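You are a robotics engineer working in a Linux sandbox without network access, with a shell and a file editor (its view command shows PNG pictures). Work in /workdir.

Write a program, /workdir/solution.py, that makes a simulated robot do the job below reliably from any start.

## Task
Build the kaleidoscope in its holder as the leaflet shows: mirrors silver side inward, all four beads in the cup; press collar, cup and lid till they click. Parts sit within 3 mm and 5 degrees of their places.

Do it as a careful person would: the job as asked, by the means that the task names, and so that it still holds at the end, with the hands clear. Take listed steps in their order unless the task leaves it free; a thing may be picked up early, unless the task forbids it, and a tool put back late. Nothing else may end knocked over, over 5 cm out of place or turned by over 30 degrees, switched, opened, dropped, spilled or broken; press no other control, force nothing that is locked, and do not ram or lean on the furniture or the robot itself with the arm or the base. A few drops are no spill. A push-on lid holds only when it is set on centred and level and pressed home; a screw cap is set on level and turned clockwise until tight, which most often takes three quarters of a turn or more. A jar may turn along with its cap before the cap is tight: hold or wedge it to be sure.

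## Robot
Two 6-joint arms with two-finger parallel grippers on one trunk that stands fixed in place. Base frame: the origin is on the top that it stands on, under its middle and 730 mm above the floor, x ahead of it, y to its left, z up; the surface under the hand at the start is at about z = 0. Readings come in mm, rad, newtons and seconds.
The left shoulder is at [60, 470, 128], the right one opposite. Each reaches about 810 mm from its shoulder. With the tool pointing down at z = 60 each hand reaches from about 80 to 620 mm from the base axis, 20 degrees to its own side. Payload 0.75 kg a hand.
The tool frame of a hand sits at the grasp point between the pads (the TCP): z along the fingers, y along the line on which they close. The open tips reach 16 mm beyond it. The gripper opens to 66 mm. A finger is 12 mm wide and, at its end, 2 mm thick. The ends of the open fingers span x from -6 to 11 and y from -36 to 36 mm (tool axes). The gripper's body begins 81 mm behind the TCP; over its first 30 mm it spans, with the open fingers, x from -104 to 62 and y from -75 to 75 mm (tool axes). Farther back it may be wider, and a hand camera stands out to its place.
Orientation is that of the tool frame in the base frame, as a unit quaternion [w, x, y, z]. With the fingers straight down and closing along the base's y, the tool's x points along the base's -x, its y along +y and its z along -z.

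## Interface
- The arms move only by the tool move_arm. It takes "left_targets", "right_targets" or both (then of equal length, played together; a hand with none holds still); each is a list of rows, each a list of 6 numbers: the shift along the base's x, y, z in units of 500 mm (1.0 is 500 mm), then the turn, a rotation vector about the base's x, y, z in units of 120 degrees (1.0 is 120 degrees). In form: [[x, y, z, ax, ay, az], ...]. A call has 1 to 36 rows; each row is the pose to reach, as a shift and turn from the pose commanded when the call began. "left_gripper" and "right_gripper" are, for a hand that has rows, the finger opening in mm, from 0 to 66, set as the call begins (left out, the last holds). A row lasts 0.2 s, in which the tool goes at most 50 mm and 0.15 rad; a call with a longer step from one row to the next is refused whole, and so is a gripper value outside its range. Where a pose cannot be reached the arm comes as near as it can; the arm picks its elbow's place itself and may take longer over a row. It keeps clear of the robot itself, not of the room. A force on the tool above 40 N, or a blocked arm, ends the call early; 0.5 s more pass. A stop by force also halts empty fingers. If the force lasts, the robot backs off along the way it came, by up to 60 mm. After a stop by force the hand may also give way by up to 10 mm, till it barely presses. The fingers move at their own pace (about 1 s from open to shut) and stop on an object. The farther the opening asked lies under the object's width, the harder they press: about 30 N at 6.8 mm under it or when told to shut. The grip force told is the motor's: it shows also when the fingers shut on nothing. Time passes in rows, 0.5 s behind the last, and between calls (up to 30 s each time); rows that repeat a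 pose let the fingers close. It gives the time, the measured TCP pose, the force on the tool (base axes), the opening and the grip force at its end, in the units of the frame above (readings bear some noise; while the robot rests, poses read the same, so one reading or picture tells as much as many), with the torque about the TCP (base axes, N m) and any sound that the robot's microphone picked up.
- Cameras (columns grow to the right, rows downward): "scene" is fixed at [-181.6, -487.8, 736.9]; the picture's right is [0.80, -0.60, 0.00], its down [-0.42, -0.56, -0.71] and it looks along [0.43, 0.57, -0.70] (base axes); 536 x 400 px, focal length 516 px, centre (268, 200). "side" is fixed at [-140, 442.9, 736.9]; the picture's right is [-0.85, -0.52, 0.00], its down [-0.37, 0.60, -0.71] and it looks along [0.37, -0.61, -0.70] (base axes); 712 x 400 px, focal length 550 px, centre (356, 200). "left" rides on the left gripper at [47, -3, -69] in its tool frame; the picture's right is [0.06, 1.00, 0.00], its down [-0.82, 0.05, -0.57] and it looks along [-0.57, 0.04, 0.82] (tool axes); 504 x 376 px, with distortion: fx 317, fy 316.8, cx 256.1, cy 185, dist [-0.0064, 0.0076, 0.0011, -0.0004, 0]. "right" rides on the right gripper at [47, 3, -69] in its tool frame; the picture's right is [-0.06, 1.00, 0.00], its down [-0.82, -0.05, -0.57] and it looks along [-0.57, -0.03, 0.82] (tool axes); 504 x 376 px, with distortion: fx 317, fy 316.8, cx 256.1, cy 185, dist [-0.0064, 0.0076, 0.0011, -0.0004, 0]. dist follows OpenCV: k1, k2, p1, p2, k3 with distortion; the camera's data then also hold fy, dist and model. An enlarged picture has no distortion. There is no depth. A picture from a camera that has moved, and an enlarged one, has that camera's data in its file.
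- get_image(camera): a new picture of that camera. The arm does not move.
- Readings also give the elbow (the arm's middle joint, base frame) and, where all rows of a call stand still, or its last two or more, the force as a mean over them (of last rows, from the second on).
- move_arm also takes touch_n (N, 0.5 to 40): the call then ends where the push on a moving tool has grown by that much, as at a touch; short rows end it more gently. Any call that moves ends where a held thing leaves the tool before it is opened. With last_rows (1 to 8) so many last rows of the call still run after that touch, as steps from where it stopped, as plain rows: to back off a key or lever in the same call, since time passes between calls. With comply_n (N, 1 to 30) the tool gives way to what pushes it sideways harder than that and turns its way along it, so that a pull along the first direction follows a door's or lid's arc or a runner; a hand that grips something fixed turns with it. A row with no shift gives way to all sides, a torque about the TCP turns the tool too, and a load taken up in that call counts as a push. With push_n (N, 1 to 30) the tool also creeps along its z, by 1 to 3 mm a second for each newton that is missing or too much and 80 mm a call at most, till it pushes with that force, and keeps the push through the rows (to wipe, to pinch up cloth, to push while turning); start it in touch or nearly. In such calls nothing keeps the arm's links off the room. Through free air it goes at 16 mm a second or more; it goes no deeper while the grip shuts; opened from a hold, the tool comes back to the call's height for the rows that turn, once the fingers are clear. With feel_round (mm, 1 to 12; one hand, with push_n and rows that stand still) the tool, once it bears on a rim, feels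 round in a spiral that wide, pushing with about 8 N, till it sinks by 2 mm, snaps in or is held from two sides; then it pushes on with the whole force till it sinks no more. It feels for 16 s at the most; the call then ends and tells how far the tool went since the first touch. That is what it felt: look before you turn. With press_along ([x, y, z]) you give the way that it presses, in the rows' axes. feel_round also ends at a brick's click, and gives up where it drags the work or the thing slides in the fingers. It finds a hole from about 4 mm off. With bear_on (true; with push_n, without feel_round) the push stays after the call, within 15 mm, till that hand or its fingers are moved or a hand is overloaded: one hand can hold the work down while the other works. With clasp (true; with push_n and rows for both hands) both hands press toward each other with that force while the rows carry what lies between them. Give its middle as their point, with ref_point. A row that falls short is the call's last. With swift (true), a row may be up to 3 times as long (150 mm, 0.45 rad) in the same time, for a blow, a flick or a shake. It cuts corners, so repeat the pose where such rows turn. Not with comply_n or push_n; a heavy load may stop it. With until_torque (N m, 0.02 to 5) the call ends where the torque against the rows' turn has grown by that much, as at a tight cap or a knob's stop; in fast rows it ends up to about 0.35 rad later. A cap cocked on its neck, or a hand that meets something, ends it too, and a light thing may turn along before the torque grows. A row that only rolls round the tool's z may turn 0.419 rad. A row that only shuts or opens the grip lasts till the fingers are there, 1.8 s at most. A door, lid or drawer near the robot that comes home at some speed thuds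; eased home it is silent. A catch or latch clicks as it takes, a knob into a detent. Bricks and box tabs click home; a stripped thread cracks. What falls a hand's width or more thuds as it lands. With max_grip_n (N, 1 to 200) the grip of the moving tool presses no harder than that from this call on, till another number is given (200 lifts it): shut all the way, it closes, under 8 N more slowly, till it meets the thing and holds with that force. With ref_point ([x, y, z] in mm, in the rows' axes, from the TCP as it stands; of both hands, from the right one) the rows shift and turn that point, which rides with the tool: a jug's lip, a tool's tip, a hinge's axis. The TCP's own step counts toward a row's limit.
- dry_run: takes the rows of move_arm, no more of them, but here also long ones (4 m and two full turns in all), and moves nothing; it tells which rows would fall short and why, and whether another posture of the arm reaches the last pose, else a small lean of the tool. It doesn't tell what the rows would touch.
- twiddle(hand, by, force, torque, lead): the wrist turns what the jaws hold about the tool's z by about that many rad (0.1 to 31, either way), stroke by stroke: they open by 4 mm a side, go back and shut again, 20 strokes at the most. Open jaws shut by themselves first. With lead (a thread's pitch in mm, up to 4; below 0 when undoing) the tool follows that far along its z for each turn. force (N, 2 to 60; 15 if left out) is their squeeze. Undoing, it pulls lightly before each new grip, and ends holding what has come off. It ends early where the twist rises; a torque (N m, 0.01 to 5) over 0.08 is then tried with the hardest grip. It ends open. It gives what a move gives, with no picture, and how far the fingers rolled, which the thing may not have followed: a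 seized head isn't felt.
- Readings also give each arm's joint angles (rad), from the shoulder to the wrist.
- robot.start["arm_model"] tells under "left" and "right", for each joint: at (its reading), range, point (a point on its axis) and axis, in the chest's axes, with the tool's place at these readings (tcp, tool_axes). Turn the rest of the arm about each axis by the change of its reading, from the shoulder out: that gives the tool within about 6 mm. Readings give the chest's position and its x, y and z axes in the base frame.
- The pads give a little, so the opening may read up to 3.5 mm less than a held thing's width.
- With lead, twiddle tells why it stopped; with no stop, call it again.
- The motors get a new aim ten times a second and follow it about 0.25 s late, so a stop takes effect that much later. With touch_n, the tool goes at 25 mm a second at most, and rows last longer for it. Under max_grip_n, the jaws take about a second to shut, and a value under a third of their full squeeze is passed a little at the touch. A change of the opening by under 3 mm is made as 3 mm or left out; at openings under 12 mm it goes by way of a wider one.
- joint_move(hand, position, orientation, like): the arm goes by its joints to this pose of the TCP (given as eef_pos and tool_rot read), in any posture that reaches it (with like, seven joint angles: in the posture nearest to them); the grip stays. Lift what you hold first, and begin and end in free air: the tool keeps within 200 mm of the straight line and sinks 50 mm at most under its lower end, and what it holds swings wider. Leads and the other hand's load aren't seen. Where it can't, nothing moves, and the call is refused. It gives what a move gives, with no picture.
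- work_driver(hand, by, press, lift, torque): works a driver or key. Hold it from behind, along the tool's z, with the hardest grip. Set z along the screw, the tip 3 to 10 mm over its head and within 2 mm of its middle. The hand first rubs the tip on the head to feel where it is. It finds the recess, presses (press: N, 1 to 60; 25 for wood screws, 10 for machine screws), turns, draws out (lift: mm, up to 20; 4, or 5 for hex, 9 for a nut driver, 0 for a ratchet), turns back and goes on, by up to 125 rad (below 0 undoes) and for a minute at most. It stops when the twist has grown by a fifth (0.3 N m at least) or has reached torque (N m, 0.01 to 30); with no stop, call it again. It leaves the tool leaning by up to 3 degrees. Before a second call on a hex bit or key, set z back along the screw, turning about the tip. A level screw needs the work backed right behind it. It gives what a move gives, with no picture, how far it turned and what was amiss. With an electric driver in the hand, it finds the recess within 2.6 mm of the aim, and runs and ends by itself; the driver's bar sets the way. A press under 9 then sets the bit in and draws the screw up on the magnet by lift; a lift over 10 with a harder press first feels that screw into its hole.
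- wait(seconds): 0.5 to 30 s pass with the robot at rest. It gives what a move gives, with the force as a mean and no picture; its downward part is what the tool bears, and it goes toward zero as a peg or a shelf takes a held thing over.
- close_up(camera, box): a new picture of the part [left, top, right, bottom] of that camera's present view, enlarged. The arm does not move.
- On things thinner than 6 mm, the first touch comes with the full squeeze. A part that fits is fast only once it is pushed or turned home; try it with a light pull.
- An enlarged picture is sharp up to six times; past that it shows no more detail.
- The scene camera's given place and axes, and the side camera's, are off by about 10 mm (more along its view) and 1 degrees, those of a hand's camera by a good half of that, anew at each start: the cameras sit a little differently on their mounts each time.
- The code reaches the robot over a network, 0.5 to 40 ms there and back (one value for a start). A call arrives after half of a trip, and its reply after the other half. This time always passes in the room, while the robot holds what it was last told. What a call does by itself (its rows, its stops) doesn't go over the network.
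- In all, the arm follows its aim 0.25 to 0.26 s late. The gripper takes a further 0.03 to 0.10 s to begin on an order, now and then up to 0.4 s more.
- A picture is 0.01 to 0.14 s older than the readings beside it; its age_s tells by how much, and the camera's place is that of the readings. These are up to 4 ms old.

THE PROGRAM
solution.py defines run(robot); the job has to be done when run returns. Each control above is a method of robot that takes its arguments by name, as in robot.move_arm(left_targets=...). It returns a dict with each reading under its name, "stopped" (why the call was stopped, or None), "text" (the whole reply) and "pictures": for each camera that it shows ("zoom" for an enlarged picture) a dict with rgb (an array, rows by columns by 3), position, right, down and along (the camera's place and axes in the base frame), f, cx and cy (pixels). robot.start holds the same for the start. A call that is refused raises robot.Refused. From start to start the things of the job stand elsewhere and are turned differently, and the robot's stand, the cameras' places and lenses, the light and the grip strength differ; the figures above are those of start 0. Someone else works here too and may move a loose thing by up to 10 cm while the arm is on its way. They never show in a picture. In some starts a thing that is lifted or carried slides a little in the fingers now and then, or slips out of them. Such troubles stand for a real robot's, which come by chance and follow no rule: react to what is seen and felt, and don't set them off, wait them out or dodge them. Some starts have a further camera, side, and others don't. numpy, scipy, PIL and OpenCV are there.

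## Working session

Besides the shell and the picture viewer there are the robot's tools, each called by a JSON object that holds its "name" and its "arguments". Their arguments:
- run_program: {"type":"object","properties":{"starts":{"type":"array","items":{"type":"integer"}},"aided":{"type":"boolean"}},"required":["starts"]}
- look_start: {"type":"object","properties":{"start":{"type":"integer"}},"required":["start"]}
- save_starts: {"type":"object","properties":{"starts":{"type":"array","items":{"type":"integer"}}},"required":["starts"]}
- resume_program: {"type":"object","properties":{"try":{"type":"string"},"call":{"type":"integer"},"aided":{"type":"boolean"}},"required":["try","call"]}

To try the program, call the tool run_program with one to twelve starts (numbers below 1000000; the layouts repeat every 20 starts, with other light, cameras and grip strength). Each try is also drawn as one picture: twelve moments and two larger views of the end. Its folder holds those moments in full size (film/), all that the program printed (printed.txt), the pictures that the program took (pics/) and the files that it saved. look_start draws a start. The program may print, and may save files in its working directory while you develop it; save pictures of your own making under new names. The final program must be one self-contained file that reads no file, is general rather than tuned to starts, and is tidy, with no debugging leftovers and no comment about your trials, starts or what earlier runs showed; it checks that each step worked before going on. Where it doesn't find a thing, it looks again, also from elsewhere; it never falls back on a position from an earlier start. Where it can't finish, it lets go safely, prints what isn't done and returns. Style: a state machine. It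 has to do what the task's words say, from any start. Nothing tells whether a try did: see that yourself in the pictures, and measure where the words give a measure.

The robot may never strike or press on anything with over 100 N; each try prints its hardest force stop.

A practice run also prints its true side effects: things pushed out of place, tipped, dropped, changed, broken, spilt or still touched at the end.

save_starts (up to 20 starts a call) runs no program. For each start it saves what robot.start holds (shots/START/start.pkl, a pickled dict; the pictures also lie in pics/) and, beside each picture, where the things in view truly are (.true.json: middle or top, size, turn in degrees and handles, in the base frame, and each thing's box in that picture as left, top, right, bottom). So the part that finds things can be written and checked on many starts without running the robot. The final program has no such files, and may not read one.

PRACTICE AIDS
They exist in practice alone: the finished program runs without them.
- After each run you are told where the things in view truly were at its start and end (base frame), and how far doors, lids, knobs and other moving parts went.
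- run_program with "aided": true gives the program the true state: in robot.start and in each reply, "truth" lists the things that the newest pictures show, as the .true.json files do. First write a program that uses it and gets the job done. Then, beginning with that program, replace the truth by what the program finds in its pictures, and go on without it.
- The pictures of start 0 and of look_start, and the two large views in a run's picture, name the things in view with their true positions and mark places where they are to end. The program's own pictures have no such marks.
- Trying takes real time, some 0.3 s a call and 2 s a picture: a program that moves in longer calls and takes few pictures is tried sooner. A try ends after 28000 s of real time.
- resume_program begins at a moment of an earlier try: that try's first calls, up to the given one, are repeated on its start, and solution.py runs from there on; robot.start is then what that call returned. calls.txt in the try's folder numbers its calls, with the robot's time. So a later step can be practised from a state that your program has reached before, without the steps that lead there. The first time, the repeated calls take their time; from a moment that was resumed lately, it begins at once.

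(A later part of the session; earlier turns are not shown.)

{"name": "run_program", "arguments": {"starts": [200,202,207,209,210,212,213,214,215,216], "aided": true}}

```text
start 200: the program ran to its end; ended at 1559 s after 1042 calls; force stops 15, the hardest at 59 N; side effects: none; picture: runs/021_start200/film.png
truly, at the start (base frame, mm): mirror strip middle [213.0, 185.0, 63.0], turned -90.0 degrees; mirror strip middle [213.0, 125.0, 63.0], turned -90.0 degrees; mirror strip middle [213.0, 65.0, 63.0], turned -90.0 degrees; faceted bead middle [128.0, -31.0, 20.0], turned -48.0 degrees; faceted bead middle [258.0, -59.0, 20.0], turned -7.0 degrees; faceted bead middle [88.0, -155.0, 20.0], turned 77.0 degrees; faceted bead middle [163.0, -249.0, 8.0], turned 132.0 degrees; tube collar middle [280.0, 82.0, 26.0], turned -156.0 degrees; bead cup middle [204.0, -131.0, 27.0], turned -166.0 degrees; frosted lid middle [240.0, -237.0, 16.0], turned -55.0 degrees; kaleidoscope leaflet middle [475.0, -20.0, 133.0], turned -94.0 degrees; kaleidoscope tube middle [183.0, -10.0, 58.0], turned -90.0 degrees; teal painting smock middle [399.0, -367.0, 24.0], its own corners (two of the hem, then the upper outer ends) [[412.0, -271.0, 5.0], [487.0, -453.0, 3.0], [424.0, -410.0, 8.0], [344.0, -373.0, 3.0]], the middle of its top edge [465.0, -343.0, 1.0], 20% lying open; kit board middle [163.0, -10.0, 19.0], turned -90.0 degrees; yellow painted t-shirt middle [396.0, 359.0, 32.0], its own corners (two of the hem, then the upper outer ends) [[317.0, 355.0, 1.0], [389.0, 363.0, 1.0], [445.0, 261.0, 1.0], [341.0, 436.0, 1.0]], the middle of its top edge [480.0, 337.0, 5.0], 20% lying open
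truly, at the end (base frame, mm): mirror strip middle [178.0, -20.0, 67.0], turned 148.0 degrees; mirror strip middle [178.0, 0.0, 67.0], turned 28.0 degrees; mirror strip middle [195.0, -11.0, 67.0], turned -92.0 degrees; faceted bead middle [192.0, -8.0, 132.0], turned -39.0 degrees; faceted bead middle [179.0, -20.0, 132.0], turned 131.0 degrees; faceted bead middle [174.0, -2.0, 132.0], turned 40.0 degrees; faceted bead middle [163.0, -249.0, 8.0], turned 132.0 degrees; tube collar middle [183.0, -10.0, 112.0], turned -64.0 degrees; bead cup middle [183.0, -10.0, 135.0], turned -90.0 degrees; frosted lid middle [241.0, -237.0, 16.0], turned -55.0 degrees; yellow painted t-shirt middle [396.0, 359.0, 32.0], its own corners (two of the hem, then the upper outer ends) [[317.0, 355.0, 1.0], [389.0, 363.0, 1.0], [445.0, 261.0, 1.0], [341.0, 436.0, 1.0]], the middle of its top edge [480.0, 337.0, 5.0], 20% lying open; teal painting smock middle [399.0, -367.0, 24.0], its own corners (two of the hem, then the upper outer ends) [[412.0, -271.0, 5.0], [487.0, -453.0, 3.0], [424.0, -410.0, 8.0], [344.0, -373.0, 3.0]], the middle of its top edge [465.0, -343.0, 1.0], 20% lying open; kaleidoscope tube middle [183.0, -10.0, 58.0], turned -92.0 degrees
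Giving up: the purple bead could not be built in
Not done: purple bead, lid
built 8 11211315130 1592s look_around:red bead look_around:red bead look_around:orange bead take:purple bead:stopped in row 3 (right hand): the force recover:purple bead recover:purple bead:stopped (right hand): the force on the t look_around:purple bead take:purple bead:stopped in row 4 (right hand): the force recover:purpl

start 202: the program ran to its end; ended at 961 s after 689 calls; force stops 0; side effects: none; picture: runs/021_start202/film.png
truly, at the start (base frame, mm): mirror strip middle [213.0, 235.0, 63.0], turned -90.0 degrees; mirror strip middle [213.0, 175.0, 63.0], turned -90.0 degrees; mirror strip middle [213.0, 115.0, 63.0], turned -90.0 degrees; faceted bead middle [136.0, -55.0, 20.0], turned -2.0 degrees; faceted bead middle [211.0, -53.0, 20.0], turned -63.0 degrees; faceted bead middle [260.0, -159.0, 20.0], turned 56.0 degrees; faceted bead middle [249.0, 12.0, 20.0], turned 96.0 degrees; tube collar middle [151.0, 279.0, 28.0], turned -137.0 degrees; bead cup middle [78.0, 181.0, 27.0], turned 43.0 degrees; frosted lid middle [208.0, -143.0, 18.0], turned 90.0 degrees; yellow painted t-shirt middle [396.0, 409.0, 32.0], its own corners (two of the hem, then the upper outer ends) [[317.0, 405.0, 1.0], [389.0, 413.0, 1.0], [445.0, 311.0, 1.0], [341.0, 486.0, 1.0]], the middle of its top edge [480.0, 387.0, 5.0], 20% lying open; teal painting smock middle [399.0, -317.0, 24.0], its own corners (two of the hem, then the upper outer ends) [[412.0, -221.0, 5.0], [487.0, -403.0, 3.0], [423.0, -360.0, 8.0], [344.0, -323.0, 3.0]], the middle of its top edge [465.0, -293.0, 1.0], 20% lying open; kaleidoscope leaflet middle [434.0, 50.0, 133.0], turned -101.0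 degrees
truly, at the end (base frame, mm): mirror strip middle [178.0, 30.0, 67.0], turned 149.0 degrees; mirror strip middle [178.0, 51.0, 67.0], turned 29.0 degrees; mirror strip middle [195.0, 40.0, 67.0], turned -91.0 degrees; faceted bead middle [195.0, 44.0, 132.0], turned -171.0 degrees; faceted bead middle [175.0, 52.0, 132.0], turned -108.0 degrees; faceted bead middle [171.0, 35.0, 132.0], turned 141.0 degrees; faceted bead middle [184.0, 27.0, 132.0], turned 75.0 degrees; tube collar middle [183.0, 40.0, 112.0], turned 148.0 degrees; bead cup middle [183.0, 40.0, 135.0], turned 103.0 degrees; frosted lid middle [183.0, 40.0, 147.0], turned -90.0 degrees; yellow painted t-shirt middle [396.0, 409.0, 32.0], its own corners (two of the hem, then the upper outer ends) [[317.0, 405.0, 1.0], [389.0, 413.0, 1.0], [445.0, 311.0, 1.0], [341.0, 486.0, 1.0]], the middle of its top edge [480.0, 387.0, 5.0], 20% lying open; teal painting smock middle [399.0, -317.0, 24.0], its own corners (two of the hem, then the upper outer ends) [[412.0, -221.0, 5.0], [487.0, -403.0, 3.0], [423.0, -360.0, 8.0], [344.0, -323.0, 3.0]], the middle of its top edge [465.0, -293.0, 1.0], 20% lying open; kaleidoscope leaflet middle [434.0, 50.0, 133.0], turned -101.0 degrees; kaleidoscope tube middle [183.0, 40.0, 58.0], turned -91.0 degrees; kit board middle [163.0, 40.0, 19.0], turned -90.0 degrees
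The kaleidoscope is built.
built 10 1211166111 1063s look_around:red bead recover:red bead look_around:red bead recover:green bead look_around:green bead look_around:green bead recover:green bead look_around:green bead look_around:green bead look_around:green bead

start 207: the program ran to its end; ended at 647 s after 479 calls; force stops 0; side effects: none; picture: runs/021_start207/film.png
truly, at the start (base frame, mm): mirror strip middle [213.0, 235.0, 63.0], turned -90.0 degrees; mirror strip middle [213.0, 175.0, 63.0], turned -90.0 degrees; mirror strip middle [213.0, 115.0, 63.0], turned -90.0 degrees; faceted bead middle [158.0, -46.0, 20.0], turned 168.0 degrees; faceted bead middle [214.0, -110.0, 20.0], turned 62.0 degrees; faceted bead middle [243.0, 11.0, 20.0], turned -5.0 degrees; faceted bead middle [250.0, -118.0, 20.0], turned 149.0 degrees; tube collar middle [151.0, 139.0, 30.0], turned -104.0 degrees; bead cup middle [228.0, -55.0, 27.0], turned 110.0 degrees; frosted lid middle [242.0, -189.0, 15.0], turned -142.0 degrees; kaleidoscope leaflet middle [466.0, 22.0, 133.0], turned -84.0 degrees; kaleidoscope tube middle [183.0, 40.0, 58.0], turned -90.0 degrees; teal painting smock middle [399.0, -317.0, 24.0], its own corners (two of the hem, then the upper outer ends) [[412.0, -221.0, 5.0], [487.0, -403.0, 3.0], [423.0, -360.0, 8.0], [344.0, -323.0, 3.0]], the middle of its top edge [465.0, -293.0, 1.0], 20% lying open; kit board middle [163.0, 40.0, 19.0], turned -90.0 degrees; yellow painted t-shirt middle [396.0, 409.0, 32.0], its own corners (two of the hem, then the upper outer ends) [[317.0, 405.0, 1.0], [389.0, 413.0, 1.0], [445.0, 311.0, 1.0], [341.0, 486.0, 1.0]], the middle of its top edge [480.0, 387.0, 5.0], 20% lying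 open
truly, at the end (base frame, mm): mirror strip middle [178.0, 31.0, 67.0], turned 148.0 degrees; mirror strip middle [178.0, 51.0, 67.0], turned 28.0 degrees; mirror strip middle [195.0, 40.0, 67.0], turned -92.0 degrees; faceted bead middle [196.0, 41.0, 132.0], turned 114.0 degrees; faceted bead middle [184.0, 50.0, 132.0], turned -50.0 degrees; faceted bead middle [170.0, 37.0, 132.0], turned 54.0 degrees; faceted bead middle [184.0, 31.0, 132.0], turned -123.0 degrees; tube collar middle [183.0, 40.0, 112.0], turned 119.0 degrees; bead cup middle [183.0, 40.0, 135.0], turned -147.0 degrees; frosted lid middle [183.0, 40.0, 147.0], turned -96.0 degrees; yellow painted t-shirt middle [396.0, 409.0, 32.0], its own corners (two of the hem, then the upper outer ends) [[317.0, 405.0, 1.0], [389.0, 413.0, 1.0], [445.0, 311.0, 1.0], [341.0, 486.0, 1.0]], the middle of its top edge [480.0, 387.0, 5.0], 20% lying open; teal painting smock middle [399.0, -317.0, 24.0], its own corners (two of the hem, then the upper outer ends) [[412.0, -221.0, 5.0], [487.0, -403.0, 3.0], [423.0, -360.0, 8.0], [344.0, -323.0, 3.0]], the middle of its top edge [465.0, -293.0, 1.0], 20% lying open; kaleidoscope tube middle [183.0, 40.0, 58.0], turned -92.0 degrees; kit board middle [163.0, 40.0, 19.0], turned -90.0 degrees
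The kaleidoscope is built.
built 10 1111111311 737s look_around:orange bead

start 209: the program ran to its end; ended at 616 s after 475 calls; force stops 0; side effects: none; picture: runs/021_start209/film.png
truly, at the start (base frame, mm): mirror strip middle [213.0, 185.0, 63.0], turned -90.0 degrees; mirror strip middle [213.0, 125.0, 63.0], turned -90.0 degrees; mirror strip middle [213.0, 65.0, 63.0], turned -90.0 degrees; faceted bead middle [147.0, -71.0, 20.0], turned 154.0 degrees; faceted bead middle [130.0, 192.0, 20.0], turned -43.0 degrees; faceted bead middle [237.0, -157.0, 20.0], turned -129.0 degrees; faceted bead middle [182.0, 85.0, 20.0], turned 63.0 degrees; tube collar middle [277.0, 98.0, 26.0], turned 140.0 degrees; bead cup middle [275.0, -48.0, 23.0], turned 113.0 degrees; frosted lid middle [250.0, -223.0, 17.0], turned -26.0 degrees; kaleidoscope tube middle [183.0, -10.0, 58.0], turned -90.0 degrees; kaleidoscope leaflet middle [496.0, -12.0, 133.0], turned -91.0 degrees; yellow painted t-shirt middle [396.0, 359.0, 32.0], its own corners (two of the hem, then the upper outer ends) [[317.0, 355.0, 1.0], [389.0, 363.0, 1.0], [445.0, 261.0, 1.0], [341.0, 436.0, 1.0]], the middle of its top edge [480.0, 337.0, 5.0], 20% lying open; kit board middle [163.0, -10.0, 19.0], turned -90.0 degrees; teal painting smock middle [399.0, -367.0, 24.0], its own corners (two of the hem, then the upper outer ends) [[412.0, -271.0, 5.0], [487.0, -453.0, 3.0], [424.0, -410.0, 8.0], [344.0, -373.0, 3.0]], the middle of its top edge [465.0, -343.0, 1.0], 20% lying open
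truly, at the end (base frame, mm): mirror strip middle [178.0, -19.0, 67.0], turned 151.0 degrees; mirror strip middle [177.0, 0.0, 67.0], turned 31.0 degrees; mirror strip middle [195.0, -9.0, 67.0], turned -89.0 degrees; faceted bead middle [192.0, -6.0, 132.0], turned -149.0 degrees; faceted bead middle [178.0, 1.0, 132.0], turned -114.0 degrees; faceted bead middle [176.0, -17.0, 132.0], turned -45.0 degrees; faceted bead middle [190.0, -22.0, 132.0], turned 51.0 degrees; tube collar middle [183.0, -10.0, 112.0], turned -115.0 degrees; bead cup middle [183.0, -10.0, 135.0], turned 1.0 degrees; frosted lid middle [183.0, -10.0, 147.0], turned 5.0 degrees; teal painting smock middle [399.0, -367.0, 24.0], its own corners (two of the hem, then the upper outer ends) [[412.0, -271.0, 5.0], [487.0, -453.0, 3.0], [424.0, -410.0, 8.0], [344.0, -373.0, 3.0]], the middle of its top edge [465.0, -343.0, 1.0], 20% lying open; yellow painted t-shirt middle [396.0, 359.0, 32.0], its own corners (two of the hem, then the upper outer ends) [[317.0, 355.0, 1.0], [389.0, 363.0, 1.0], [445.0, 261.0, 1.0], [341.0, 436.0, 1.0]], the middle of its top edge [480.0, 337.0, 5.0], 20% lying open; kaleidoscope tube middle [183.0, -10.0, 58.0], turned -89.0 degrees
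The kaleidoscope is built.
built 10 2111111111 724s slid:mirror[-0.  0.  4.]

start 210: the program ran to its end; ended at 1087 s after 723 calls; force stops 0; side effects: none; picture: runs/021_start210/film.png
truly, at the start (base frame, mm): mirror strip middle [213.0, 235.0, 63.0], turned -90.0 degrees; mirror strip middle [213.0, 175.0, 63.0], turned -90.0 degrees; mirror strip middle [213.0, 115.0, 63.0], turned -90.0 degrees; faceted bead middle [83.0, 29.0, 20.0], turned -16.0 degrees; faceted bead middle [254.0, 10.0, 20.0], turned 78.0 degrees; faceted bead middle [124.0, -184.0, 20.0], turned -94.0 degrees; faceted bead middle [273.0, -84.0, 8.0], turned -180.0 degrees; tube collar middle [164.0, 130.0, 30.0], turned 167.0 degrees; bead cup middle [185.0, -55.0, 27.0], turned 57.0 degrees; frosted lid middle [208.0, -188.0, 18.0], turned -41.0 degrees; kaleidoscope tube middle [183.0, 40.0, 58.0], turned -90.0 degrees; kaleidoscope leaflet middle [491.0, 26.0, 133.0], turned -91.0 degrees; kit board middle [163.0, 40.0, 19.0], turned -90.0 degrees; yellow painted t-shirt middle [396.0, 409.0, 32.0], its own corners (two of the hem, then the upper outer ends) [[317.0, 405.0, 1.0], [389.0, 413.0, 1.0], [445.0, 311.0, 1.0], [341.0, 486.0, 1.0]], the middle of its top edge [480.0, 387.0, 5.0], 20% lying open; teal painting smock middle [399.0, -317.0, 24.0], its own corners (two of the hem, then the upper outer ends) [[412.0, -221.0, 5.0], [487.0, -403.0, 3.0], [423.0, -360.0, 8.0], [344.0, -323.0, 3.0]], the middle of its top edge [465.0, -293.0, 1.0], 20% lying open
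truly, at the end (base frame, mm): mirror strip middle [176.0, 31.0, 67.0], turned 149.0 degrees; mirror strip middle [177.0, 51.0, 67.0], turned 29.0 degrees; mirror strip middle [194.0, 40.0, 67.0], turned -91.0 degrees; faceted bead middle [194.0, 38.0, 132.0], turned -143.0 degrees; faceted bead middle [179.0, 35.0, 132.0], turned 129.0 degrees; faceted bead middle [188.0, 54.0, 132.0], turned 87.0 degrees; faceted bead middle [173.0, 49.0, 132.0], turned -80.0 degrees; tube collar middle [183.0, 40.0, 112.0], turned -60.0 degrees; bead cup middle [183.0, 40.0, 135.0], turned 175.0 degrees; frosted lid middle [183.0, 40.0, 147.0], turned 154.0 degrees; yellow painted t-shirt middle [396.0, 409.0, 32.0], its own corners (two of the hem, then the upper outer ends) [[317.0, 405.0, 1.0], [389.0, 413.0, 1.0], [445.0, 311.0, 1.0], [341.0, 486.0, 1.0]], the middle of its top edge [480.0, 387.0, 5.0], 20% lying open; teal painting smock middle [399.0, -317.0, 24.0], its own corners (two of the hem, then the upper outer ends) [[412.0, -221.0, 5.0], [487.0, -403.0, 3.0], [423.0, -360.0, 8.0], [344.0, -323.0, 3.0]], the middle of its top edge [465.0, -293.0, 1.0], 20% lying open; kaleidoscope tube middle [183.0, 40.0, 58.0], turned -91.0 degrees; kit board middle [163.0, 40.0, 19.0], turned -90.0 degrees
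The kaleidoscope is built.
built 10 1111111166 1126s look_around:purple bead look_around:purple bead look_around:purple bead look_around:purple bead look_around:purple bead recover:lid look_around:lid look_around:lid look_around:lid

start 212: the program ran to its end; ended at 652 s after 509 calls; force stops 0; side effects: none; picture: runs/021_start212/film.png
truly, at the start (base frame, mm): mirror strip middle [213.0, 235.0, 63.0], turned -90.0 degrees; mirror strip middle [213.0, 175.0, 63.0], turned -90.0 degrees; mirror strip middle [213.0, 115.0, 63.0], turned -90.0 degrees; faceted bead middle [119.0, -20.0, 20.0], turned 37.0 degrees; faceted bead middle [173.0, -172.0, 20.0], turned 86.0 degrees; faceted bead middle [259.0, -56.0, 20.0], turned 26.0 degrees; faceted bead middle [26.0, -171.0, 8.0], turned -20.0 degrees; tube collar middle [111.0, 237.0, 30.0], turned -34.0 degrees; bead cup middle [183.0, -68.0, 27.0], turned 6.0 degrees; frosted lid middle [262.0, -119.0, 18.0], turned -80.0 degrees; kaleidoscope leaflet middle [466.0, 48.0, 133.0], turned -75.0 degrees; kaleidoscope tube middle [183.0, 40.0, 58.0], turned -90.0 degrees; teal painting smock middle [399.0, -317.0, 24.0], its own corners (two of the hem, then the upper outer ends) [[412.0, -221.0, 5.0], [487.0, -403.0, 3.0], [423.0, -360.0, 8.0], [344.0, -323.0, 3.0]], the middle of its top edge [465.0, -293.0, 1.0], 20% lying open; kit board middle [163.0, 40.0, 19.0], turned -90.0 degrees; yellow painted t-shirt middle [396.0, 409.0, 32.0], its own corners (two of the hem, then the upper outer ends) [[317.0, 405.0, 1.0], [389.0, 413.0, 1.0], [445.0, 311.0, 1.0], [341.0, 486.0, 1.0]], the middle of its top edge [480.0, 387.0, 5.0], 20% lying open
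truly, at the end (base frame, mm): mirror strip middle [177.0, 31.0, 67.0], turned 149.0 degrees; mirror strip middle [178.0, 50.0, 67.0], turned 29.0 degrees; mirror strip middle [195.0, 40.0, 67.0], turned -91.0 degrees; faceted bead middle [191.0, 43.0, 132.0], turned 14.0 degrees; faceted bead middle [183.0, 28.0, 132.0], turned 159.0 degrees; faceted bead middle [178.0, 53.0, 132.0], turned 6.0 degrees; faceted bead middle [170.0, 39.0, 132.0], turned 47.0 degrees; tube collar middle [183.0, 40.0, 112.0], turned -106.0 degrees; bead cup middle [183.0, 40.0, 135.0], turned 126.0 degrees; frosted lid middle [183.0, 40.0, 147.0], turned -5.0 degrees; yellow painted t-shirt middle [396.0, 409.0, 32.0], its own corners (two of the hem, then the upper outer ends) [[317.0, 405.0, 1.0], [389.0, 413.0, 1.0], [445.0, 311.0, 1.0], [341.0, 486.0, 1.0]], the middle of its top edge [480.0, 387.0, 5.0], 20% lying open; teal painting smock middle [399.0, -317.0, 24.0], its own corners (two of the hem, then the upper outer ends) [[412.0, -221.0, 5.0], [487.0, -403.0, 3.0], [423.0, -360.0, 8.0], [344.0, -323.0, 3.0]], the middle of its top edge [465.0, -293.0, 1.0], 20% lying open; kaleidoscope tube middle [183.0, 40.0, 58.0], turned -91.0 degrees; kaleidoscope leaflet middle [466.0, 48.0, 133.0], turned -75.0 degrees; kit board middle [163.0, 40.0, 19.0], turned -90.0 degrees
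The kaleidoscope is built.
built 10 1113111111 758s look_around:collar

start 213: the program ran to its end; ended at 576 s after 427 calls; force stops 0; side effects: none; picture: runs/021_start213/film.png
truly, at the start (base frame, mm): mirror strip middle [213.0, 235.0, 63.0], turned -90.0 degrees; mirror strip middle [213.0, 175.0, 63.0], turned -90.0 degrees; mirror strip middle [213.0, 115.0, 63.0], turned -90.0 degrees; faceted bead middle [17.0, 116.0, 8.0], turned -11.0 degrees; faceted bead middle [290.0, -117.0, 7.0], turned -31.0 degrees; faceted bead middle [132.0, 172.0, 20.0], turned -46.0 degrees; faceted bead middle [65.0, -174.0, 20.0], turned -138.0 degrees; tube collar middle [84.0, 238.0, 30.0], turned -119.0 degrees; bead cup middle [208.0, -55.0, 27.0], turned 90.0 degrees; frosted lid middle [208.0, -143.0, 18.0], turned 90.0 degrees; kaleidoscope tube middle [183.0, 40.0, 58.0], turned -90.0 degrees; kaleidoscope leaflet middle [513.0, 37.0, 133.0], turned -92.0 degrees; kit board middle [163.0, 40.0, 19.0], turned -90.0 degrees; teal painting smock middle [399.0, -317.0, 24.0], its own corners (two of the hem, then the upper outer ends) [[412.0, -221.0, 5.0], [487.0, -403.0, 3.0], [424.0, -360.0, 8.0], [344.0, -323.0, 3.0]], the middle of its top edge [465.0, -293.0, 1.0], 20% lying open; yellow painted t-shirt middle [396.0, 409.0, 32.0], its own corners (two of the hem, then the upper outer ends) [[317.0, 405.0, 1.0], [389.0, 413.0, 1.0], [445.0, 311.0, 1.0], [341.0, 486.0, 1.0]], the middle of its top edge [480.0, 387.0, 5.0], 20% lying open
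truly, at the end (base frame, mm): mirror strip middle [178.0, 30.0, 67.0], turned 151.0 degrees; mirror strip middle [178.0, 50.0, 67.0], turned 31.0 degrees; mirror strip middle [195.0, 41.0, 67.0], turned -89.0 degrees; faceted bead middle [198.0, 41.0, 132.0], turned -90.0 degrees; faceted bead middle [172.0, 44.0, 132.0], turned 154.0 degrees; faceted bead middle [178.0, 27.0, 132.0], turned -139.0 degrees; faceted bead middle [187.0, 54.0, 133.0], turned 21.0 degrees; tube collar middle [183.0, 40.0, 112.0], turned 45.0 degrees; bead cup middle [183.0, 40.0, 135.0], turned 107.0 degrees; frosted lid middle [183.0, 40.0, 147.0], turned 165.0 degrees; yellow painted t-shirt middle [396.0, 409.0, 32.0], its own corners (two of the hem, then the upper outer ends) [[317.0, 405.0, 1.0], [389.0, 413.0, 1.0], [445.0, 311.0, 1.0], [341.0, 486.0, 1.0]], the middle of its top edge [480.0, 387.0, 5.0], 20% lying open; teal painting smock middle [399.0, -317.0, 24.0], its own corners (two of the hem, then the upper outer ends) [[412.0, -221.0, 5.0], [487.0, -403.0, 3.0], [424.0, -360.0, 8.0], [344.0, -323.0, 3.0]], the middle of its top edge [465.0, -293.0, 1.0], 20% lying open; kaleidoscope tube middle [183.0, 40.0, 58.0], turned -89.0 degrees; kit board middle [163.0, 40.0, 19.0], turned -90.0 degrees
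The kaleidoscope is built.
built 10 1111111111 672s

start 214: the program ran to its end; ended at 645 s after 454 calls; force stops 0; side effects: none; picture: runs/021_start214/film.png
truly, at the start (base frame, mm): mirror strip middle [213.0, 235.0, 63.0], turned -90.0 degrees; mirror strip middle [213.0, 175.0, 63.0], turned -90.0 degrees; mirror strip middle [213.0, 115.0, 63.0], turned -90.0 degrees; faceted bead middle [97.0, 110.0, 20.0], turned -102.0 degrees; faceted bead middle [81.0, -82.0, 20.0], turned 113.0 degrees; faceted bead middle [103.0, -159.0, 20.0], turned -163.0 degrees; faceted bead middle [281.0, -41.0, 7.0], turned 142.0 degrees; tube collar middle [273.0, 251.0, 26.0], turned -18.0 degrees; bead cup middle [208.0, -55.0, 27.0], turned 90.0 degrees; frosted lid middle [219.0, -132.0, 18.0], turned -103.0 degrees; kaleidoscope leaflet middle [452.0, 64.0, 133.0], turned -98.0 degrees; kaleidoscope tube middle [183.0, 40.0, 58.0], turned -90.0 degrees; kit board middle [163.0, 40.0, 19.0], turned -90.0 degrees; teal painting smock middle [399.0, -317.0, 24.0], its own corners (two of the hem, then the upper outer ends) [[412.0, -221.0, 5.0], [487.0, -403.0, 3.0], [424.0, -360.0, 8.0], [344.0, -323.0, 3.0]], the middle of its top edge [465.0, -293.0, 1.0], 20% lying open; yellow painted t-shirt middle [396.0, 409.0, 32.0], its own corners (two of the hem, then the upper outer ends) [[317.0, 405.0, 1.0], [389.0, 413.0, 1.0], [445.0, 311.0, 1.0], [341.0, 486.0, 1.0]], the middle of its top edge [480.0, 387.0, 5.0], 20% lying open
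truly, at the end (base frame, mm): mirror strip middle [177.0, 31.0, 67.0], turned 150.0 degrees; mirror strip middle [178.0, 51.0, 67.0], turned 30.0 degrees; mirror strip middle [195.0, 40.0, 67.0], turned -90.0 degrees; faceted bead middle [196.0, 40.0, 132.0], turned 68.0 degrees; faceted bead middle [185.0, 53.0, 132.0], turned -71.0 degrees; faceted bead middle [181.0, 28.0, 132.0], turned -64.0 degrees; faceted bead middle [170.0, 45.0, 132.0], turned 165.0 degrees; tube collar middle [183.0, 41.0, 112.0], turned 68.0 degrees; bead cup middle [183.0, 41.0, 135.0], turned 29.0 degrees; frosted lid middle [183.0, 41.0, 147.0], turned -28.0 degrees; yellow painted t-shirt middle [396.0, 409.0, 32.0], its own corners (two of the hem, then the upper outer ends) [[317.0, 405.0, 1.0], [389.0, 413.0, 1.0], [445.0, 311.0, 1.0], [341.0, 486.0, 1.0]], the middle of its top edge [480.0, 387.0, 5.0], 20% lying open; teal painting smock middle [399.0, -317.0, 24.0], its own corners (two of the hem, then the upper outer ends) [[412.0, -221.0, 5.0], [487.0, -403.0, 3.0], [424.0, -360.0, 8.0], [344.0, -323.0, 3.0]], the middle of its top edge [465.0, -293.0, 1.0], 20% lying open; kaleidoscope leaflet middle [452.0, 64.0, 133.0], turned -98.0 degrees; kaleidoscope tube middle [183.0, 41.0, 58.0], turned -90.0 degrees; kit board middle [163.0, 40.0, 19.0], turned -90.0 degrees
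The kaleidoscope is built.
built 10 1111113111 734s look_around:green bead

start 215: the program ran to its end; ended at 633 s after 489 calls; force stops 0; side effects: none; picture: runs/021_start215/film.png
truly, at the start (base frame, mm): mirror strip middle [213.0, 235.0, 63.0], turned -90.0 degrees; mirror strip middle [213.0, 175.0, 63.0], turned -90.0 degrees; mirror strip middle [213.0, 115.0, 63.0], turned -90.0 degrees; faceted bead middle [107.0, 25.0, 20.0], turned 15.0 degrees; faceted bead middle [102.0, 156.0, 20.0], turned -99.0 degrees; faceted bead middle [176.0, 176.0, 20.0], turned 8.0 degrees; faceted bead middle [98.0, -124.0, 20.0], turned -17.0 degrees; tube collar middle [87.0, 251.0, 30.0], turned 173.0 degrees; bead cup middle [181.0, -182.0, 27.0], turned -100.0 degrees; frosted lid middle [270.0, -154.0, 16.0], turned 52.0 degrees; kaleidoscope tube middle [183.0, 40.0, 58.0], turned -90.0 degrees; kaleidoscope leaflet middle [493.0, 40.0, 133.0], turned -91.0 degrees; yellow painted t-shirt middle [396.0, 409.0, 32.0], its own corners (two of the hem, then the upper outer ends) [[317.0, 405.0, 1.0], [389.0, 413.0, 1.0], [445.0, 311.0, 1.0], [341.0, 486.0, 1.0]], the middle of its top edge [480.0, 387.0, 5.0], 20% lying open; kit board middle [163.0, 40.0, 19.0], turned -90.0 degrees; teal painting smock middle [399.0, -317.0, 24.0], its own corners (two of the hem, then the upper outer ends) [[412.0, -221.0, 5.0], [487.0, -403.0, 3.0], [423.0, -360.0, 8.0], [344.0, -323.0, 3.0]], the middle of its top edge [465.0, -293.0, 1.0], 20% lying open
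truly, at the end (base frame, mm): mirror strip middle [177.0, 30.0, 67.0], turned 150.0 degrees; mirror strip middle [178.0, 50.0, 67.0], turned 30.0 degrees; mirror strip middle [195.0, 40.0, 67.0], turned -90.0 degrees; faceted bead middle [193.0, 41.0, 132.0], turned 19.0 degrees; faceted bead middle [185.0, 28.0, 132.0], turned 174.0 degrees; faceted bead middle [180.0, 50.0, 132.0], turned -59.0 degrees; faceted bead middle [171.0, 37.0, 132.0], turned 41.0 degrees; tube collar middle [183.0, 40.0, 112.0], turned 98.0 degrees; bead cup middle [183.0, 40.0, 135.0], turned -158.0 degrees; frosted lid middle [183.0, 40.0, 147.0], turned 110.0 degrees; yellow painted t-shirt middle [396.0, 409.0, 32.0], its own corners (two of the hem, then the upper outer ends) [[317.0, 405.0, 1.0], [389.0, 413.0, 1.0], [445.0, 311.0, 1.0], [341.0, 486.0, 1.0]], the middle of its top edge [480.0, 387.0, 5.0], 20% lying open; teal painting smock middle [399.0, -317.0, 24.0], its own corners (two of the hem, then the upper outer ends) [[412.0, -221.0, 5.0], [487.0, -403.0, 3.0], [423.0, -360.0, 8.0], [344.0, -323.0, 3.0]], the middle of its top edge [465.0, -293.0, 1.0], 20% lying open; kaleidoscope tube middle [183.0, 40.0, 58.0], turned -90.0 degrees; kit board middle [163.0, 40.0, 19.0], turned -90.0 degrees; kaleidoscope leaflet middle [493.0, 40.0, 133.0], turned -91.0 degrees
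The kaleidoscope is built.
built 10 1121111111 724s

start 216: the program ran to its end; ended at 741 s after 497 calls; force stops 0; side effects: none; picture: runs/021_start216/film.png
truly, at the start (base frame, mm): mirror strip middle [213.0, 235.0, 63.0], turned -90.0 degrees; mirror strip middle [213.0, 175.0, 63.0], turned -90.0 degrees; mirror strip middle [213.0, 115.0, 63.0], turned -90.0 degrees; faceted bead middle [133.0, 90.0, 20.0], turned 48.0 degrees; faceted bead middle [256.0, 52.0, 20.0], turned 152.0 degrees; faceted bead middle [162.0, -169.0, 20.0], turned -144.0 degrees; faceted bead middle [104.0, -135.0, 20.0], turned -152.0 degrees; tube collar middle [142.0, 188.0, 30.0], turned 72.0 degrees; bead cup middle [274.0, -8.0, 24.0], turned 2.0 degrees; frosted lid middle [269.0, -114.0, 16.0], turned -122.0 degrees; kaleidoscope leaflet middle [521.0, 23.0, 133.0], turned -87.0 degrees; kaleidoscope tube middle [183.0, 40.0, 58.0], turned -90.0 degrees; yellow painted t-shirt middle [396.0, 409.0, 32.0], its own corners (two of the hem, then the upper outer ends) [[317.0, 405.0, 1.0], [389.0, 413.0, 1.0], [445.0, 311.0, 1.0], [341.0, 486.0, 1.0]], the middle of its top edge [480.0, 387.0, 5.0], 20% lying open; kit board middle [163.0, 40.0, 19.0], turned -90.0 degrees; teal painting smock middle [399.0, -317.0, 24.0], its own corners (two of the hem, then the upper outer ends) [[412.0, -221.0, 5.0], [487.0, -403.0, 3.0], [423.0, -360.0, 8.0], [344.0, -323.0, 3.0]], the middle of its top edge [465.0, -293.0, 1.0], 20% lying open
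truly, at the end (base frame, mm): mirror strip middle [178.0, 30.0, 67.0], turned 151.0 degrees; mirror strip middle [178.0, 50.0, 67.0], turned 31.0 degrees; mirror strip middle [194.0, 41.0, 67.0], turned -89.0 degrees; faceted bead middle [179.0, 45.0, 132.0], turned 71.0 degrees; faceted bead middle [194.0, 32.0, 132.0], turned -177.0 degrees; faceted bead middle [195.0, 48.0, 132.0], turned 99.0 degrees; faceted bead middle [173.0, 30.0, 132.0], turned -91.0 degrees; tube collar middle [183.0, 40.0, 112.0], turned -2.0 degrees; bead cup middle [183.0, 40.0, 135.0], turned 78.0 degrees; frosted lid middle [183.0, 40.0, 147.0], turned -33.0 degrees; yellow painted t-shirt middle [396.0, 409.0, 32.0], its own corners (two of the hem, then the upper outer ends) [[317.0, 405.0, 1.0], [389.0, 413.0, 1.0], [445.0, 311.0, 1.0], [341.0, 486.0, 1.0]], the middle of its top edge [480.0, 387.0, 5.0], 20% lying open; teal painting smock middle [399.0, -317.0, 24.0], its own corners (two of the hem, then the upper outer ends) [[412.0, -221.0, 5.0], [487.0, -403.0, 3.0], [423.0, -360.0, 8.0], [344.0, -323.0, 3.0]], the middle of its top edge [465.0, -293.0, 1.0], 20% lying open; kaleidoscope tube middle [183.0, 40.0, 58.0], turned -89.0 degrees; kit board middle [163.0, 40.0, 19.0], turned -90.0 degrees
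The kaleidoscope is built.
built 10 1111311111 824s recover:cup look_around:cup look_around:cup
```

```bash
cd /workdir && ep(){ awk -v p="$2" '$0 ~ "^approach "p {f=1} f' runs/021_start$1/log.txt | grep -v "learn\|\. find \|^find_parts\|grip 66\|^choose" | head -$3 | cut -c1-150; }; echo ==200; ep 200 purple 22; echo ==200r; ep 200 red 22;  echo ==202; ep 202 red 16
```

```text
==200
approach purple bead right t=791 n=470
. grip 26.0 -> 26.0 0.1
. line [ -19.7 -240.9 75. ] err [ 1.3 -6.1 2. ] [-0. -0.4 0.2] F [2. 1. 4.]
. again purple bead [ -19.17 -240.24 0. ] z[0. 0.] yaw 0.0 | true [ -20. -239. 8.] yaw 132.0 tilt 0 est-true [ 0.8 -1.2 -0.5]
. line [ -19.2 -240.2 29. ] err [-0.3 -7.5 4.2] [ 0.1 -0.2 0.2] F [1. 0. 4.]
. again purple bead [ -18.66 -239.99 0. ] z[0. 0.] yaw 0.0 | true [ -20. -239. 8.] yaw 132.0 tilt 0 est-true [ 1.3 -1. -0.5]
take purple bead right t=802 n=474
. line [ -18.7 -240. 20. ] err [ 0.5 -2.4 6.8] [ 0.8 -0.4 0.5] F [1. 0. 4.]
. settle 1 [ 0.5 -2.4 23.8] -> [ 0.1 -0.5 27.2]
. line [ -18.7 -240. 5. ] err [-0.6 -4.7 7.9] [ 0.8 -0.5 1. ] F [-3. -8. 24.]
. settle 2 [-0.6 -4.7 9.9] -> [ 0.2 -0.4 12.9]
. ! None stopped in row 3 (right hand): the force on the tool passed its limit at 44 N (the readings are from after the stop); the commanded pose is n
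recover purple bead right t=809 n=480
. ! None stopped (right hand): the force on the tool passed its limit at 57 N (the readings are from after the stop); the commanded pose is now the me
look_around purple bead right t=811 n=482
. line [ -19.2 -241. 191.4] err [ 7.5 11. -1.7] [ 0.1 -1. -0.5] F [ 1. 1. -6.]
approach purple bead right t=834 n=497
. grip 26.0 -> 26.0 0.0
. line [ -19.7 -241.4 75. ] err [-1.3 -2.8 -0.1] [-0.7 0.3 0.2] F [-0. 1. 4.]
. again purple bead [ -18.93 -240.23 0. ] z[0. 0.] yaw 0.0 | true [ -20. -239. 8.] yaw 132.0 tilt 0 est-true [ 1.1 -1.2 -0.5]
. line [ -18.9 -240.2 29. ] err [-1.9 -5.2 -1.6] [-0.8 0. -0.2] F [1. 1. 4.]
. again purple bead [ -18.46 -239.86 0. ] z[0. 0.] yaw 0.0 | true [ -20. -239. 8.] yaw 132.0 tilt 0 est-true [ 1.5 -0.9 -0.5]
==200r
approach red bead right t=332 n=200
. line [ -3.1 -10.9 191.4] err [-0.2 -1. 1.2] [-0.1 0. 0. ] F [-1. -2. -5.]
. grip 26.0 -> 26.0 0.0
. line [-54.6 -20.4 89.3] err [ 0.8 -1.4 1.7] [ 0.1 0.3 -0.2] F [-1. 2. 5.]
. again red bead [-55.5 -21.09 12. ] z[0. 0.] yaw 0.0 | true [-55. -21. 20.] yaw -48.0 tilt 0 est-true [-0.5 -0.1 -0.5]
. line [-54.7 -20.4 43.3] err [ 0.5 -0.6 0.2] [ 0.2 0. -0. ] F [ 0. -0. 4.]
. again red bead [-55.5 -21.11 12. ] z[0. 0.] yaw 0.0 | true [-55. -21. 20.] yaw -48.0 tilt 0 est-true [-0.5 -0.1 -0.5]
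take red bead right t=348 n=206
. line [-54.7 -20.5 34.3] err [0.4 0.8 2.9] [ 0.4 0. -0.2] F [-0. 2. 4.]
. settle 3 [ 0.4 0.8 19.9] -> [-0.4 -0.5 19.1]
. line [-54.7 -20.5 19.3] err [-0.2 0.1 12.6] [0.1 0.2 0.1] F [-1. -2. 3.]
. line [-55. -20.4 17.3] err [-0.4 -1.2 13.7] [-0.4 0.1 0.1] F [ 0. -5. -0.]
. line [-55.3 -21.5 17.3] err [ 0.4 -1.4 13.4] [-0.3 -0. -0.2] F [0. 1. 1.]
. line [-55. -22.9 17.3] err [-0.7 -1.7 12.6] [-0.5 0. 0. ] F [ 0. 0. -1.]
. line [-54.7 -20.5 59.3] err [ 0. 0.9 15.9] [-0.3 0. 0.1] F [-1. -1. -7.]
look_around red bead right t=357 n=215
. line [-54.7 -19.6 191.4] err [ 1.1 1.3 17.7] [-0.1 -0.3 0.3] F [ 0. 0. -5.]
approach red bead right t=384 n=231
. grip 26.0 -> 26.0 0.0
. line [-54.5 -20.7 89.7] err [-5.4 -0.7 12.5] [-0.4 1.2 0.7] F [-1. 2. 3.]
. again red bead None | true [-55. -21. 20.] tilt 0; [ 75. -49. 20.] tilt 0; [ -95. -145. 20.] tilt 0; [ -20. -239. 8.] tilt 0;
. line [-54.5 -20.7 43.7] err [-5.4 -4.6 12.9] [-0.6 1.6 1. ] F [-1. 2. 5.]
==202
approach red bead right t=244 n=222
. grip 26.0 -> 26.0 0.0
. line [-46.6 -95.3 87.4] err [ 0.2 -0.3 -0.3] [ 0.1 0. -0.1] F [2. 2. 3.]
. again red bead [-47.37 -95.93 12. ] z[0. 0.] yaw 0.0 | true [-47. -95. 20.] yaw -2.0 tilt 0 est-true [-0.4 -0.9 -0.5]
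. line [-47. -95.8 41.4] err [-1.2 0.1 0.5] [-0.1 -0.1 -0.1] F [0. 2. 3.]
. again red bead None | true [ -94. -182. 20.] tilt 0; [ 28. -93. 20.] tilt 0; [ 77. -199. 20.] tilt 0; [ 66. -28. 20.] tilt 0;
approach red bead right t=367 n=226
. line [-48.2 -95.7 192.7] err [-2.5 -0. -2.2] [-0.1 0.4 0.6] F [ 1. 3. -5.]
. grip 26.0 -> 26.0 0.0
. line [-47. -95.8 87.4] err [1.3 0.8 1.6] [ 0.4 -0.1 -0.2] F [0. 1. 4.]
. again red bead None | true [ -94. -182. 20.] tilt 0; [ 28. -93. 20.] tilt 0; [ 77. -199. 20.] tilt 0; [ 66. -28. 20.] tilt 0;
. line [-47. -95.8 41.4] err [-0.5 0.1 -0.4] [-0.2 0. -0.2] F [2. 1. 5.]
. again red bead None | true [ -94. -182. 20.] tilt 0; [ 28. -93. 20.] tilt 0; [ 77. -199. 20.] tilt 0; [ 66. -28. 20.] tilt 0;
check red bead right t=383 n=232
. line [-47.6 -95.7 192.7] err [-0.8 -0.4 -2.1] [-0.3 0.1 0.1] F [ 0. 0. -6.]
. line [ 11.3 4.1 190.7] err [-0.8 -0. -6.7] [-0.3 0.3 0.3] F [ 0. -1. -0.]
```

```bash
cd /workdir && ep(){ awk -v p="$2" '$0 ~ "^approach "p {f=1} f' runs/021_start$1/log.txt | grep -v "learn\|^find_parts\|grip 66\|^choose\|\. line\|grip 26" | grep -v "\. find [^${2:0:1}]" | sed -n "$3p" | cut -c1-150; }; echo ==202; ep 202 red 9,60 | awk '/^approach orange/{exit}1' | grep -v "settle\|held"; echo ==210;  ep 210 purple 1,22
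```

```text
==202
check red bead right t=383 n=232
. seated red bead None | true [ -94. -182. 20.] tilt 0; [ 28. -93. 20.] tilt 0; [ 77. -199. 20.] tilt 0; [ 66. -28. 20.] tilt 0; tube [ 0. 0. 58.] -90
. seated red bead None | true [ -94. -182. 20.] tilt 0; [ 28. -93. 20.] tilt 0; [ 77. -199. 20.] tilt 0; [ 66. -28. 20.] tilt 0; tube [ 0. 0. 58.] -90
. seated red bead None | true [ -94. -182. 20.] tilt 0; [ 28. -93. 20.] tilt 0; [ 77. -199. 20.] tilt 0; [ 66. -28. 20.] tilt 0; tube [ 0. 0. 58.] -90
look_around red bead right t=404 n=244
. find red bead [ -94.68 -183.18 12. ] z[0. 0.] yaw 0.0
approach red bead right t=422 n=258
. again red bead [ -94.44 -182.19 12. ] z[0. 0.] yaw 0.0 | true [ -94. -182. 20.] yaw 9.0 tilt 0 est-true [-0.4 -0.2 -0.5]
. again red bead [ -94.49 -182.47 12. ] z[0. 0.] yaw 0.0 | true [ -94. -182. 20.] yaw 9.0 tilt 0 est-true [-0.5 -0.5 -0.5]
take red bead right t=457 n=262
. grip 0 -> 13.6 32.9
carry_over red bead right t=468 n=273
aim red bead right t=478 n=277
drop_in red bead right t=483 n=282
. grip 22 -> 21.6 0.0
check red bead right t=485 n=283
recover red bead right t=486 n=284
look_around red bead right t=488 n=286
. find red bead None
check red bead left t=527 n=300
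. seated red bead [ 9.75 3.7 123.9 ] z[0. 0.] yaw 0.0 | true [ 9. 2. 132.] yaw -170.0 tilt 0 est-true [ 0.8 1.7 -0.6] tube [ 0. 0. 58.] -91.0 0
approach green bead right t=510 n=304
. again green bead [ 28.7 -93.92 12. ] z[0. 0.] yaw 0.0 | true [ 28. -93. 20.] yaw -63.0 tilt 0 est-true [ 0.7 -0.9 -0.5]
. again green bead [ 28.77 -93.92 12. ] z[0. 0.] yaw 0.0 | true [ 28. -93. 20.] yaw -63.0 tilt 0 est-true [ 0.8 -0.9 -0.5]
take green bead right t=546 n=308
. grip 0 -> 14.0 32.9
carry_over green bead right t=554 n=314
aim green bead right t=560 n=317
drop_in green bead right t=576 n=334
. grip 22 -> 22.0 0.0
check green bead right t=578 n=335
recover green bead right t=580 n=336
look_around green bead right t=581 n=338
look_around green bead left t=621 n=352
check green bead right t=662 n=366
recover green bead right t=662 n=366
look_around green bead right t=665 n=368
look_around green bead left t=704 n=382
look_around green bead right t=745 n=396
==210
approach purple bead right t=480 n=280
. again purple bead [ 89.95 -123.97 0. ] z[0. 0.] yaw 0.0 | true [ 90. -124. 8.] yaw -180.0 tilt 0 est-true [-0.1 0. -0.5]
. again purple bead [ 90.23 -123.48 0. ] z[0. 0.] yaw 0.0 | true [ 90. -124. 8.] yaw -180.0 tilt 0 est-true [ 0.2 0.5 -0.5]
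take purple bead right t=501 n=286
look_around purple bead right t=507 n=292
. find purple bead [ 91.03 -124.82 0. ] z[0. 0.] yaw 0.0
approach purple bead right t=529 n=308
. again purple bead [ 88.97 -124.83 0. ] z[0. 0.] yaw 0.0 | true [ 90. -124. 8.] yaw -180.0 tilt 0 est-true [-1. -0.8 -0.5]
. again purple bead [ 89.26 -124.75 0. ] z[0. 0.] yaw 0.0 | true [ 90. -124. 8.] yaw -180.0 tilt 0 est-true [-0.7 -0.8 -0.5]
take purple bead right t=572 n=313
. settle 1 [-0. 0.9 8. ] -> [0.2 0.7 7.9]
look_around purple bead right t=580 n=320
. find purple bead [ 91.21 -124.76 0. ] z[0. 0.] yaw 0.0
approach purple bead right t=604 n=337
. again purple bead [ 90.49 -125.6 0. ] z[0. 0.] yaw 0.0 | true [ 90. -124. 8.] yaw -180.0 tilt 0 est-true [ 0.5 -1.6 -0.5]
. again purple bead [ 90.51 -125.84 0. ] z[0. 0.] yaw 0.0 | true [ 90. -124. 8.] yaw -180.0 tilt 0 est-true [ 0.5 -1.8 -0.5]
take purple bead right t=639 n=341
. settle 1 [0.5 0.8 9.4] -> [0.2 0.5 9.4]
look_around purple bead right t=647 n=348
. find purple bead [ 91.11 -124.72 0. ] z[0. 0.] yaw 0.0
approach purple bead right t=672 n=365
. again purple bead [ 89.51 -124.32 0. ] z[0. 0.] yaw 0.0 | true [ 90. -124. 8.] yaw -180.0 tilt 0 est-true [-0.5 -0.3 -0.5]
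```

```bash
cd /workdir && grep -B7 -A1 "^recover" runs/021_start202/log.txt | head -20 | cut -c1-140; echo; grep -B7 -A1 "^recover" runs/021_start216/log.txt | cut -c1-140; echo;  grep -B12 -A1 "^recover" runs/021_start210/log.txt | cut -c1-140; for s in 212:collar 214:green; do grep -B9 -m1 "^look_around" runs/021_start${s%:*}/log.txt | grep -v learn| cut -c1-140; done
```

```text
. held [0.06 0. 4.15] z[ 6.06 -0.09] yaw -100.0 | true [ 12. 0. 160.] yaw 175.0 tilt 1 est-true [ 0.1 -0. 2.4]
. line [ 12.4 -0.5 158.1] err [ 0.1 0.4 -1.3] [ 0.1 -0.1 0.4] F [ 3. 17. 3.]
. line [ 12.4 -0.5 152.1] err [ 1.1 -0. 0.6] [0.1 0.1 0.1] F [ 4. 14. 3.]
drop_in red bead right t=483 n=282
. grip 22 -> 21.6 0.0
check red bead right t=485 n=283
. line [ 13.6 -0.8 192.7] err [-0.2 -0.8 2.3] [-0.1 -0. -0. ] F [ -4. -16. -6.]
recover red bead right t=486 n=284
look_around red bead right t=488 n=286
--
. line [ -8.1 9.4 157.7] err [-0.4 1.5 -1.1] [ 0.2 -0.1 0. ] F [ 4. 19. 3.]
. settle 8 [-0.4 1.6 -1.1] -> [ 0.7 -0.9 -0.7]
. line [ -8.1 9.4 151.7] err [0.9 0.7 1.9] [0.4 0. 0.1] F [ 3. 14. 4.]
drop_in green bead right t=576 n=334
. grip 22 -> 22.0 0.0
check green bead right t=578 n=335
. line [ -7.4 10.1 192.7] err [-0.1 -1.9 1.7] [ 0. -0.1 -0.3] F [ -4. -16. -6.]
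recover green bead right t=580 n=336
look_around green bead right t=581 n=338
--

. grip 66 -> 65.5 0.1
. line [ -0.1 0.7 133.9] err [0.2 0.4 0.7] [ 0.2 -0.2 0.1] F [ -3. -12. -3.]
. line [ -0.1 0.7 141.9] err [ 0.2 0.2 -1.7] [ 0. -0.1 -0.1] F [ -2. -10. -4.]
. learn v52 (195, 0.84) [-0.1 0.1 0.1] [ 0. 0. -0.]
. free? 186 [ 0.63 -0.04 122.15] z[-0.04 -0.23] yaw 0.0 [(85, array([ -7.3, -0.6, 124.3])), (105, array([ 8.3, 0.9, 124.3]))] | true [ 0. 0.
check cup right t=340 n=191
. line [ 0.1 1. 190. ] err [-0.7 -0.6 -0.3] [-0. 0.1 0.2] F [ -4. -12. -6.]
recover cup right t=342 n=192
look_around cup right t=344 n=194

press lid right t=944 n=491
. push 9 F [ 3. 12. 8.] tip [ 0.02 -1. 145.79] z[0.45 8.2 ] yaw 95.5 w 55.8
. ! snap None F [ 2. 8. 15.] w 55.8
. push 14 F [ 2. 8. 15.] tip [ -1.43 0.4 144.88] z[0.61 9.2 ] yaw 95.6 w 55.8
release lid right t=949 n=494
. grip 66 -> 65.9 0.1
. line [ 0.1 -0.7 141.4] err [-0.4 0.4 4. ] [ 0.5 -0. 0.3] F [ -3. -13. -4.]
. line [ 0.1 -0.7 149.4] err [ 1. -0.7 1.8] [ 0.1 -0.3 -0.2] F [ -4. -12. -3.]
. learn v145 (248, 0.93) [-0.1 -0.2 0. ] [0. 0. 0.]
. free? 149 [ -0.33 0.17 142.81] z[-0.21 0.35] yaw -0.0 [(62, array([ -2.7, -1.3, 146.7])), (52, array([ 4.4, -0.6, 146.4]))] | true [ 0. 0.
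check lid right t=953 n=497
. line [ 1.1 -1.7 193. ] err [ 0.3 -0.8 2. ] [ 0.2 -0.1 -0. ] F [ -4. -13. -5.]
recover lid right t=955 n=498
look_around lid right t=956 n=500
. grip 66.0 -> 66.0 0.0
. line [-72.4 197.9 108. ] err [ 0.3 -1.3 -1.6] [-0.1 0.1 0.1] F [ 0. -1. 3.]
. again collar [-72.44 197.1 11.98] z[ 0.04 -0.03] yaw 0.0 | true [-72. 197. 30.] yaw -34.0 tilt 0 est-true [-0.4 0.1 -0. ]
. line [-72.4 197.1 62. ] err [-1.6 3.1 -2.5] [ 0.1 -0. 0.3] F [0. 0. 3.]
. again collar None | true [-26. 121. 30.] tilt 0;
. find collar None
choose collar left t=235 n=136
look_around collar left t=235 n=136
. grip 26.0 -> 25.9 0.0
. line [-102.7 -123.2 87.4] err [ 0.9 -0.5 -2. ] [-0.2 -0.1 -0.4] F [-0. 1. 4.]
. again green bead None | true [ 14. 0. 132.] tilt 0; [ -50. -153. 20.] tilt 0; [ -80. -199. 20.] tilt 0; [ 98. -81. 7.] tilt 90;
. line [-102.7 -123.2 41.4] err [-0.1 -1.6 -0.7] [-0.2 0.2 -0. ] F [0. 1. 4.]
. again green bead None | true [ 14. 0. 132.] tilt 0; [ -41. -159. 20.] tilt 0; [ -80. -199. 20.] tilt 0; [ 98. -81. 7.] tilt 90;
. find green bead None
choose green bead right t=404 n=222
look_around green bead right t=404 n=222
```

```bash
cd /workdir && awk '$2>346 && $2<358' runs/021_start200/calls.txt | tr '\n' ';'; cat > solution.py <<'E'
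import numpy as np
def run(robot):
    s=robot.start
    print(s['right_eef_pos'],s['right_tool_rot'],s['right_joint angles'])
    r=robot.dry_run(right_targets=[[0,0,-k*5/500,0,0,0] for k in range(1,5)]); print({k:v for k,v in r.items() if k!='truth'})
    r=robot.dry_run(right_targets=[[0,0,0.1,0,0,0]]); print({k:v for k,v in r.items() if k!='truth'})
    r=robot.move_arm(right_targets=[[0,0,-k*4/500,0,0,0] for k in range(1,5)]); print(r['text'][:900]); print(list(r))
    robot.get_image(camera='scene')
E
```

```text
262 346.4 s move_arm;263 346.4 s get_image;264 348.1 s move_arm;265 348.1 s get_image;266 349.1 s move_arm;267 350.0 s move_arm;268 350.9 s move_arm;269 351.9 s move_arm;270 352.8 s move_arm;271 353.7 s move_arm;272 354.8 s move_arm;273 355.8 s move_arm;274 357.2 s move_arm;
```

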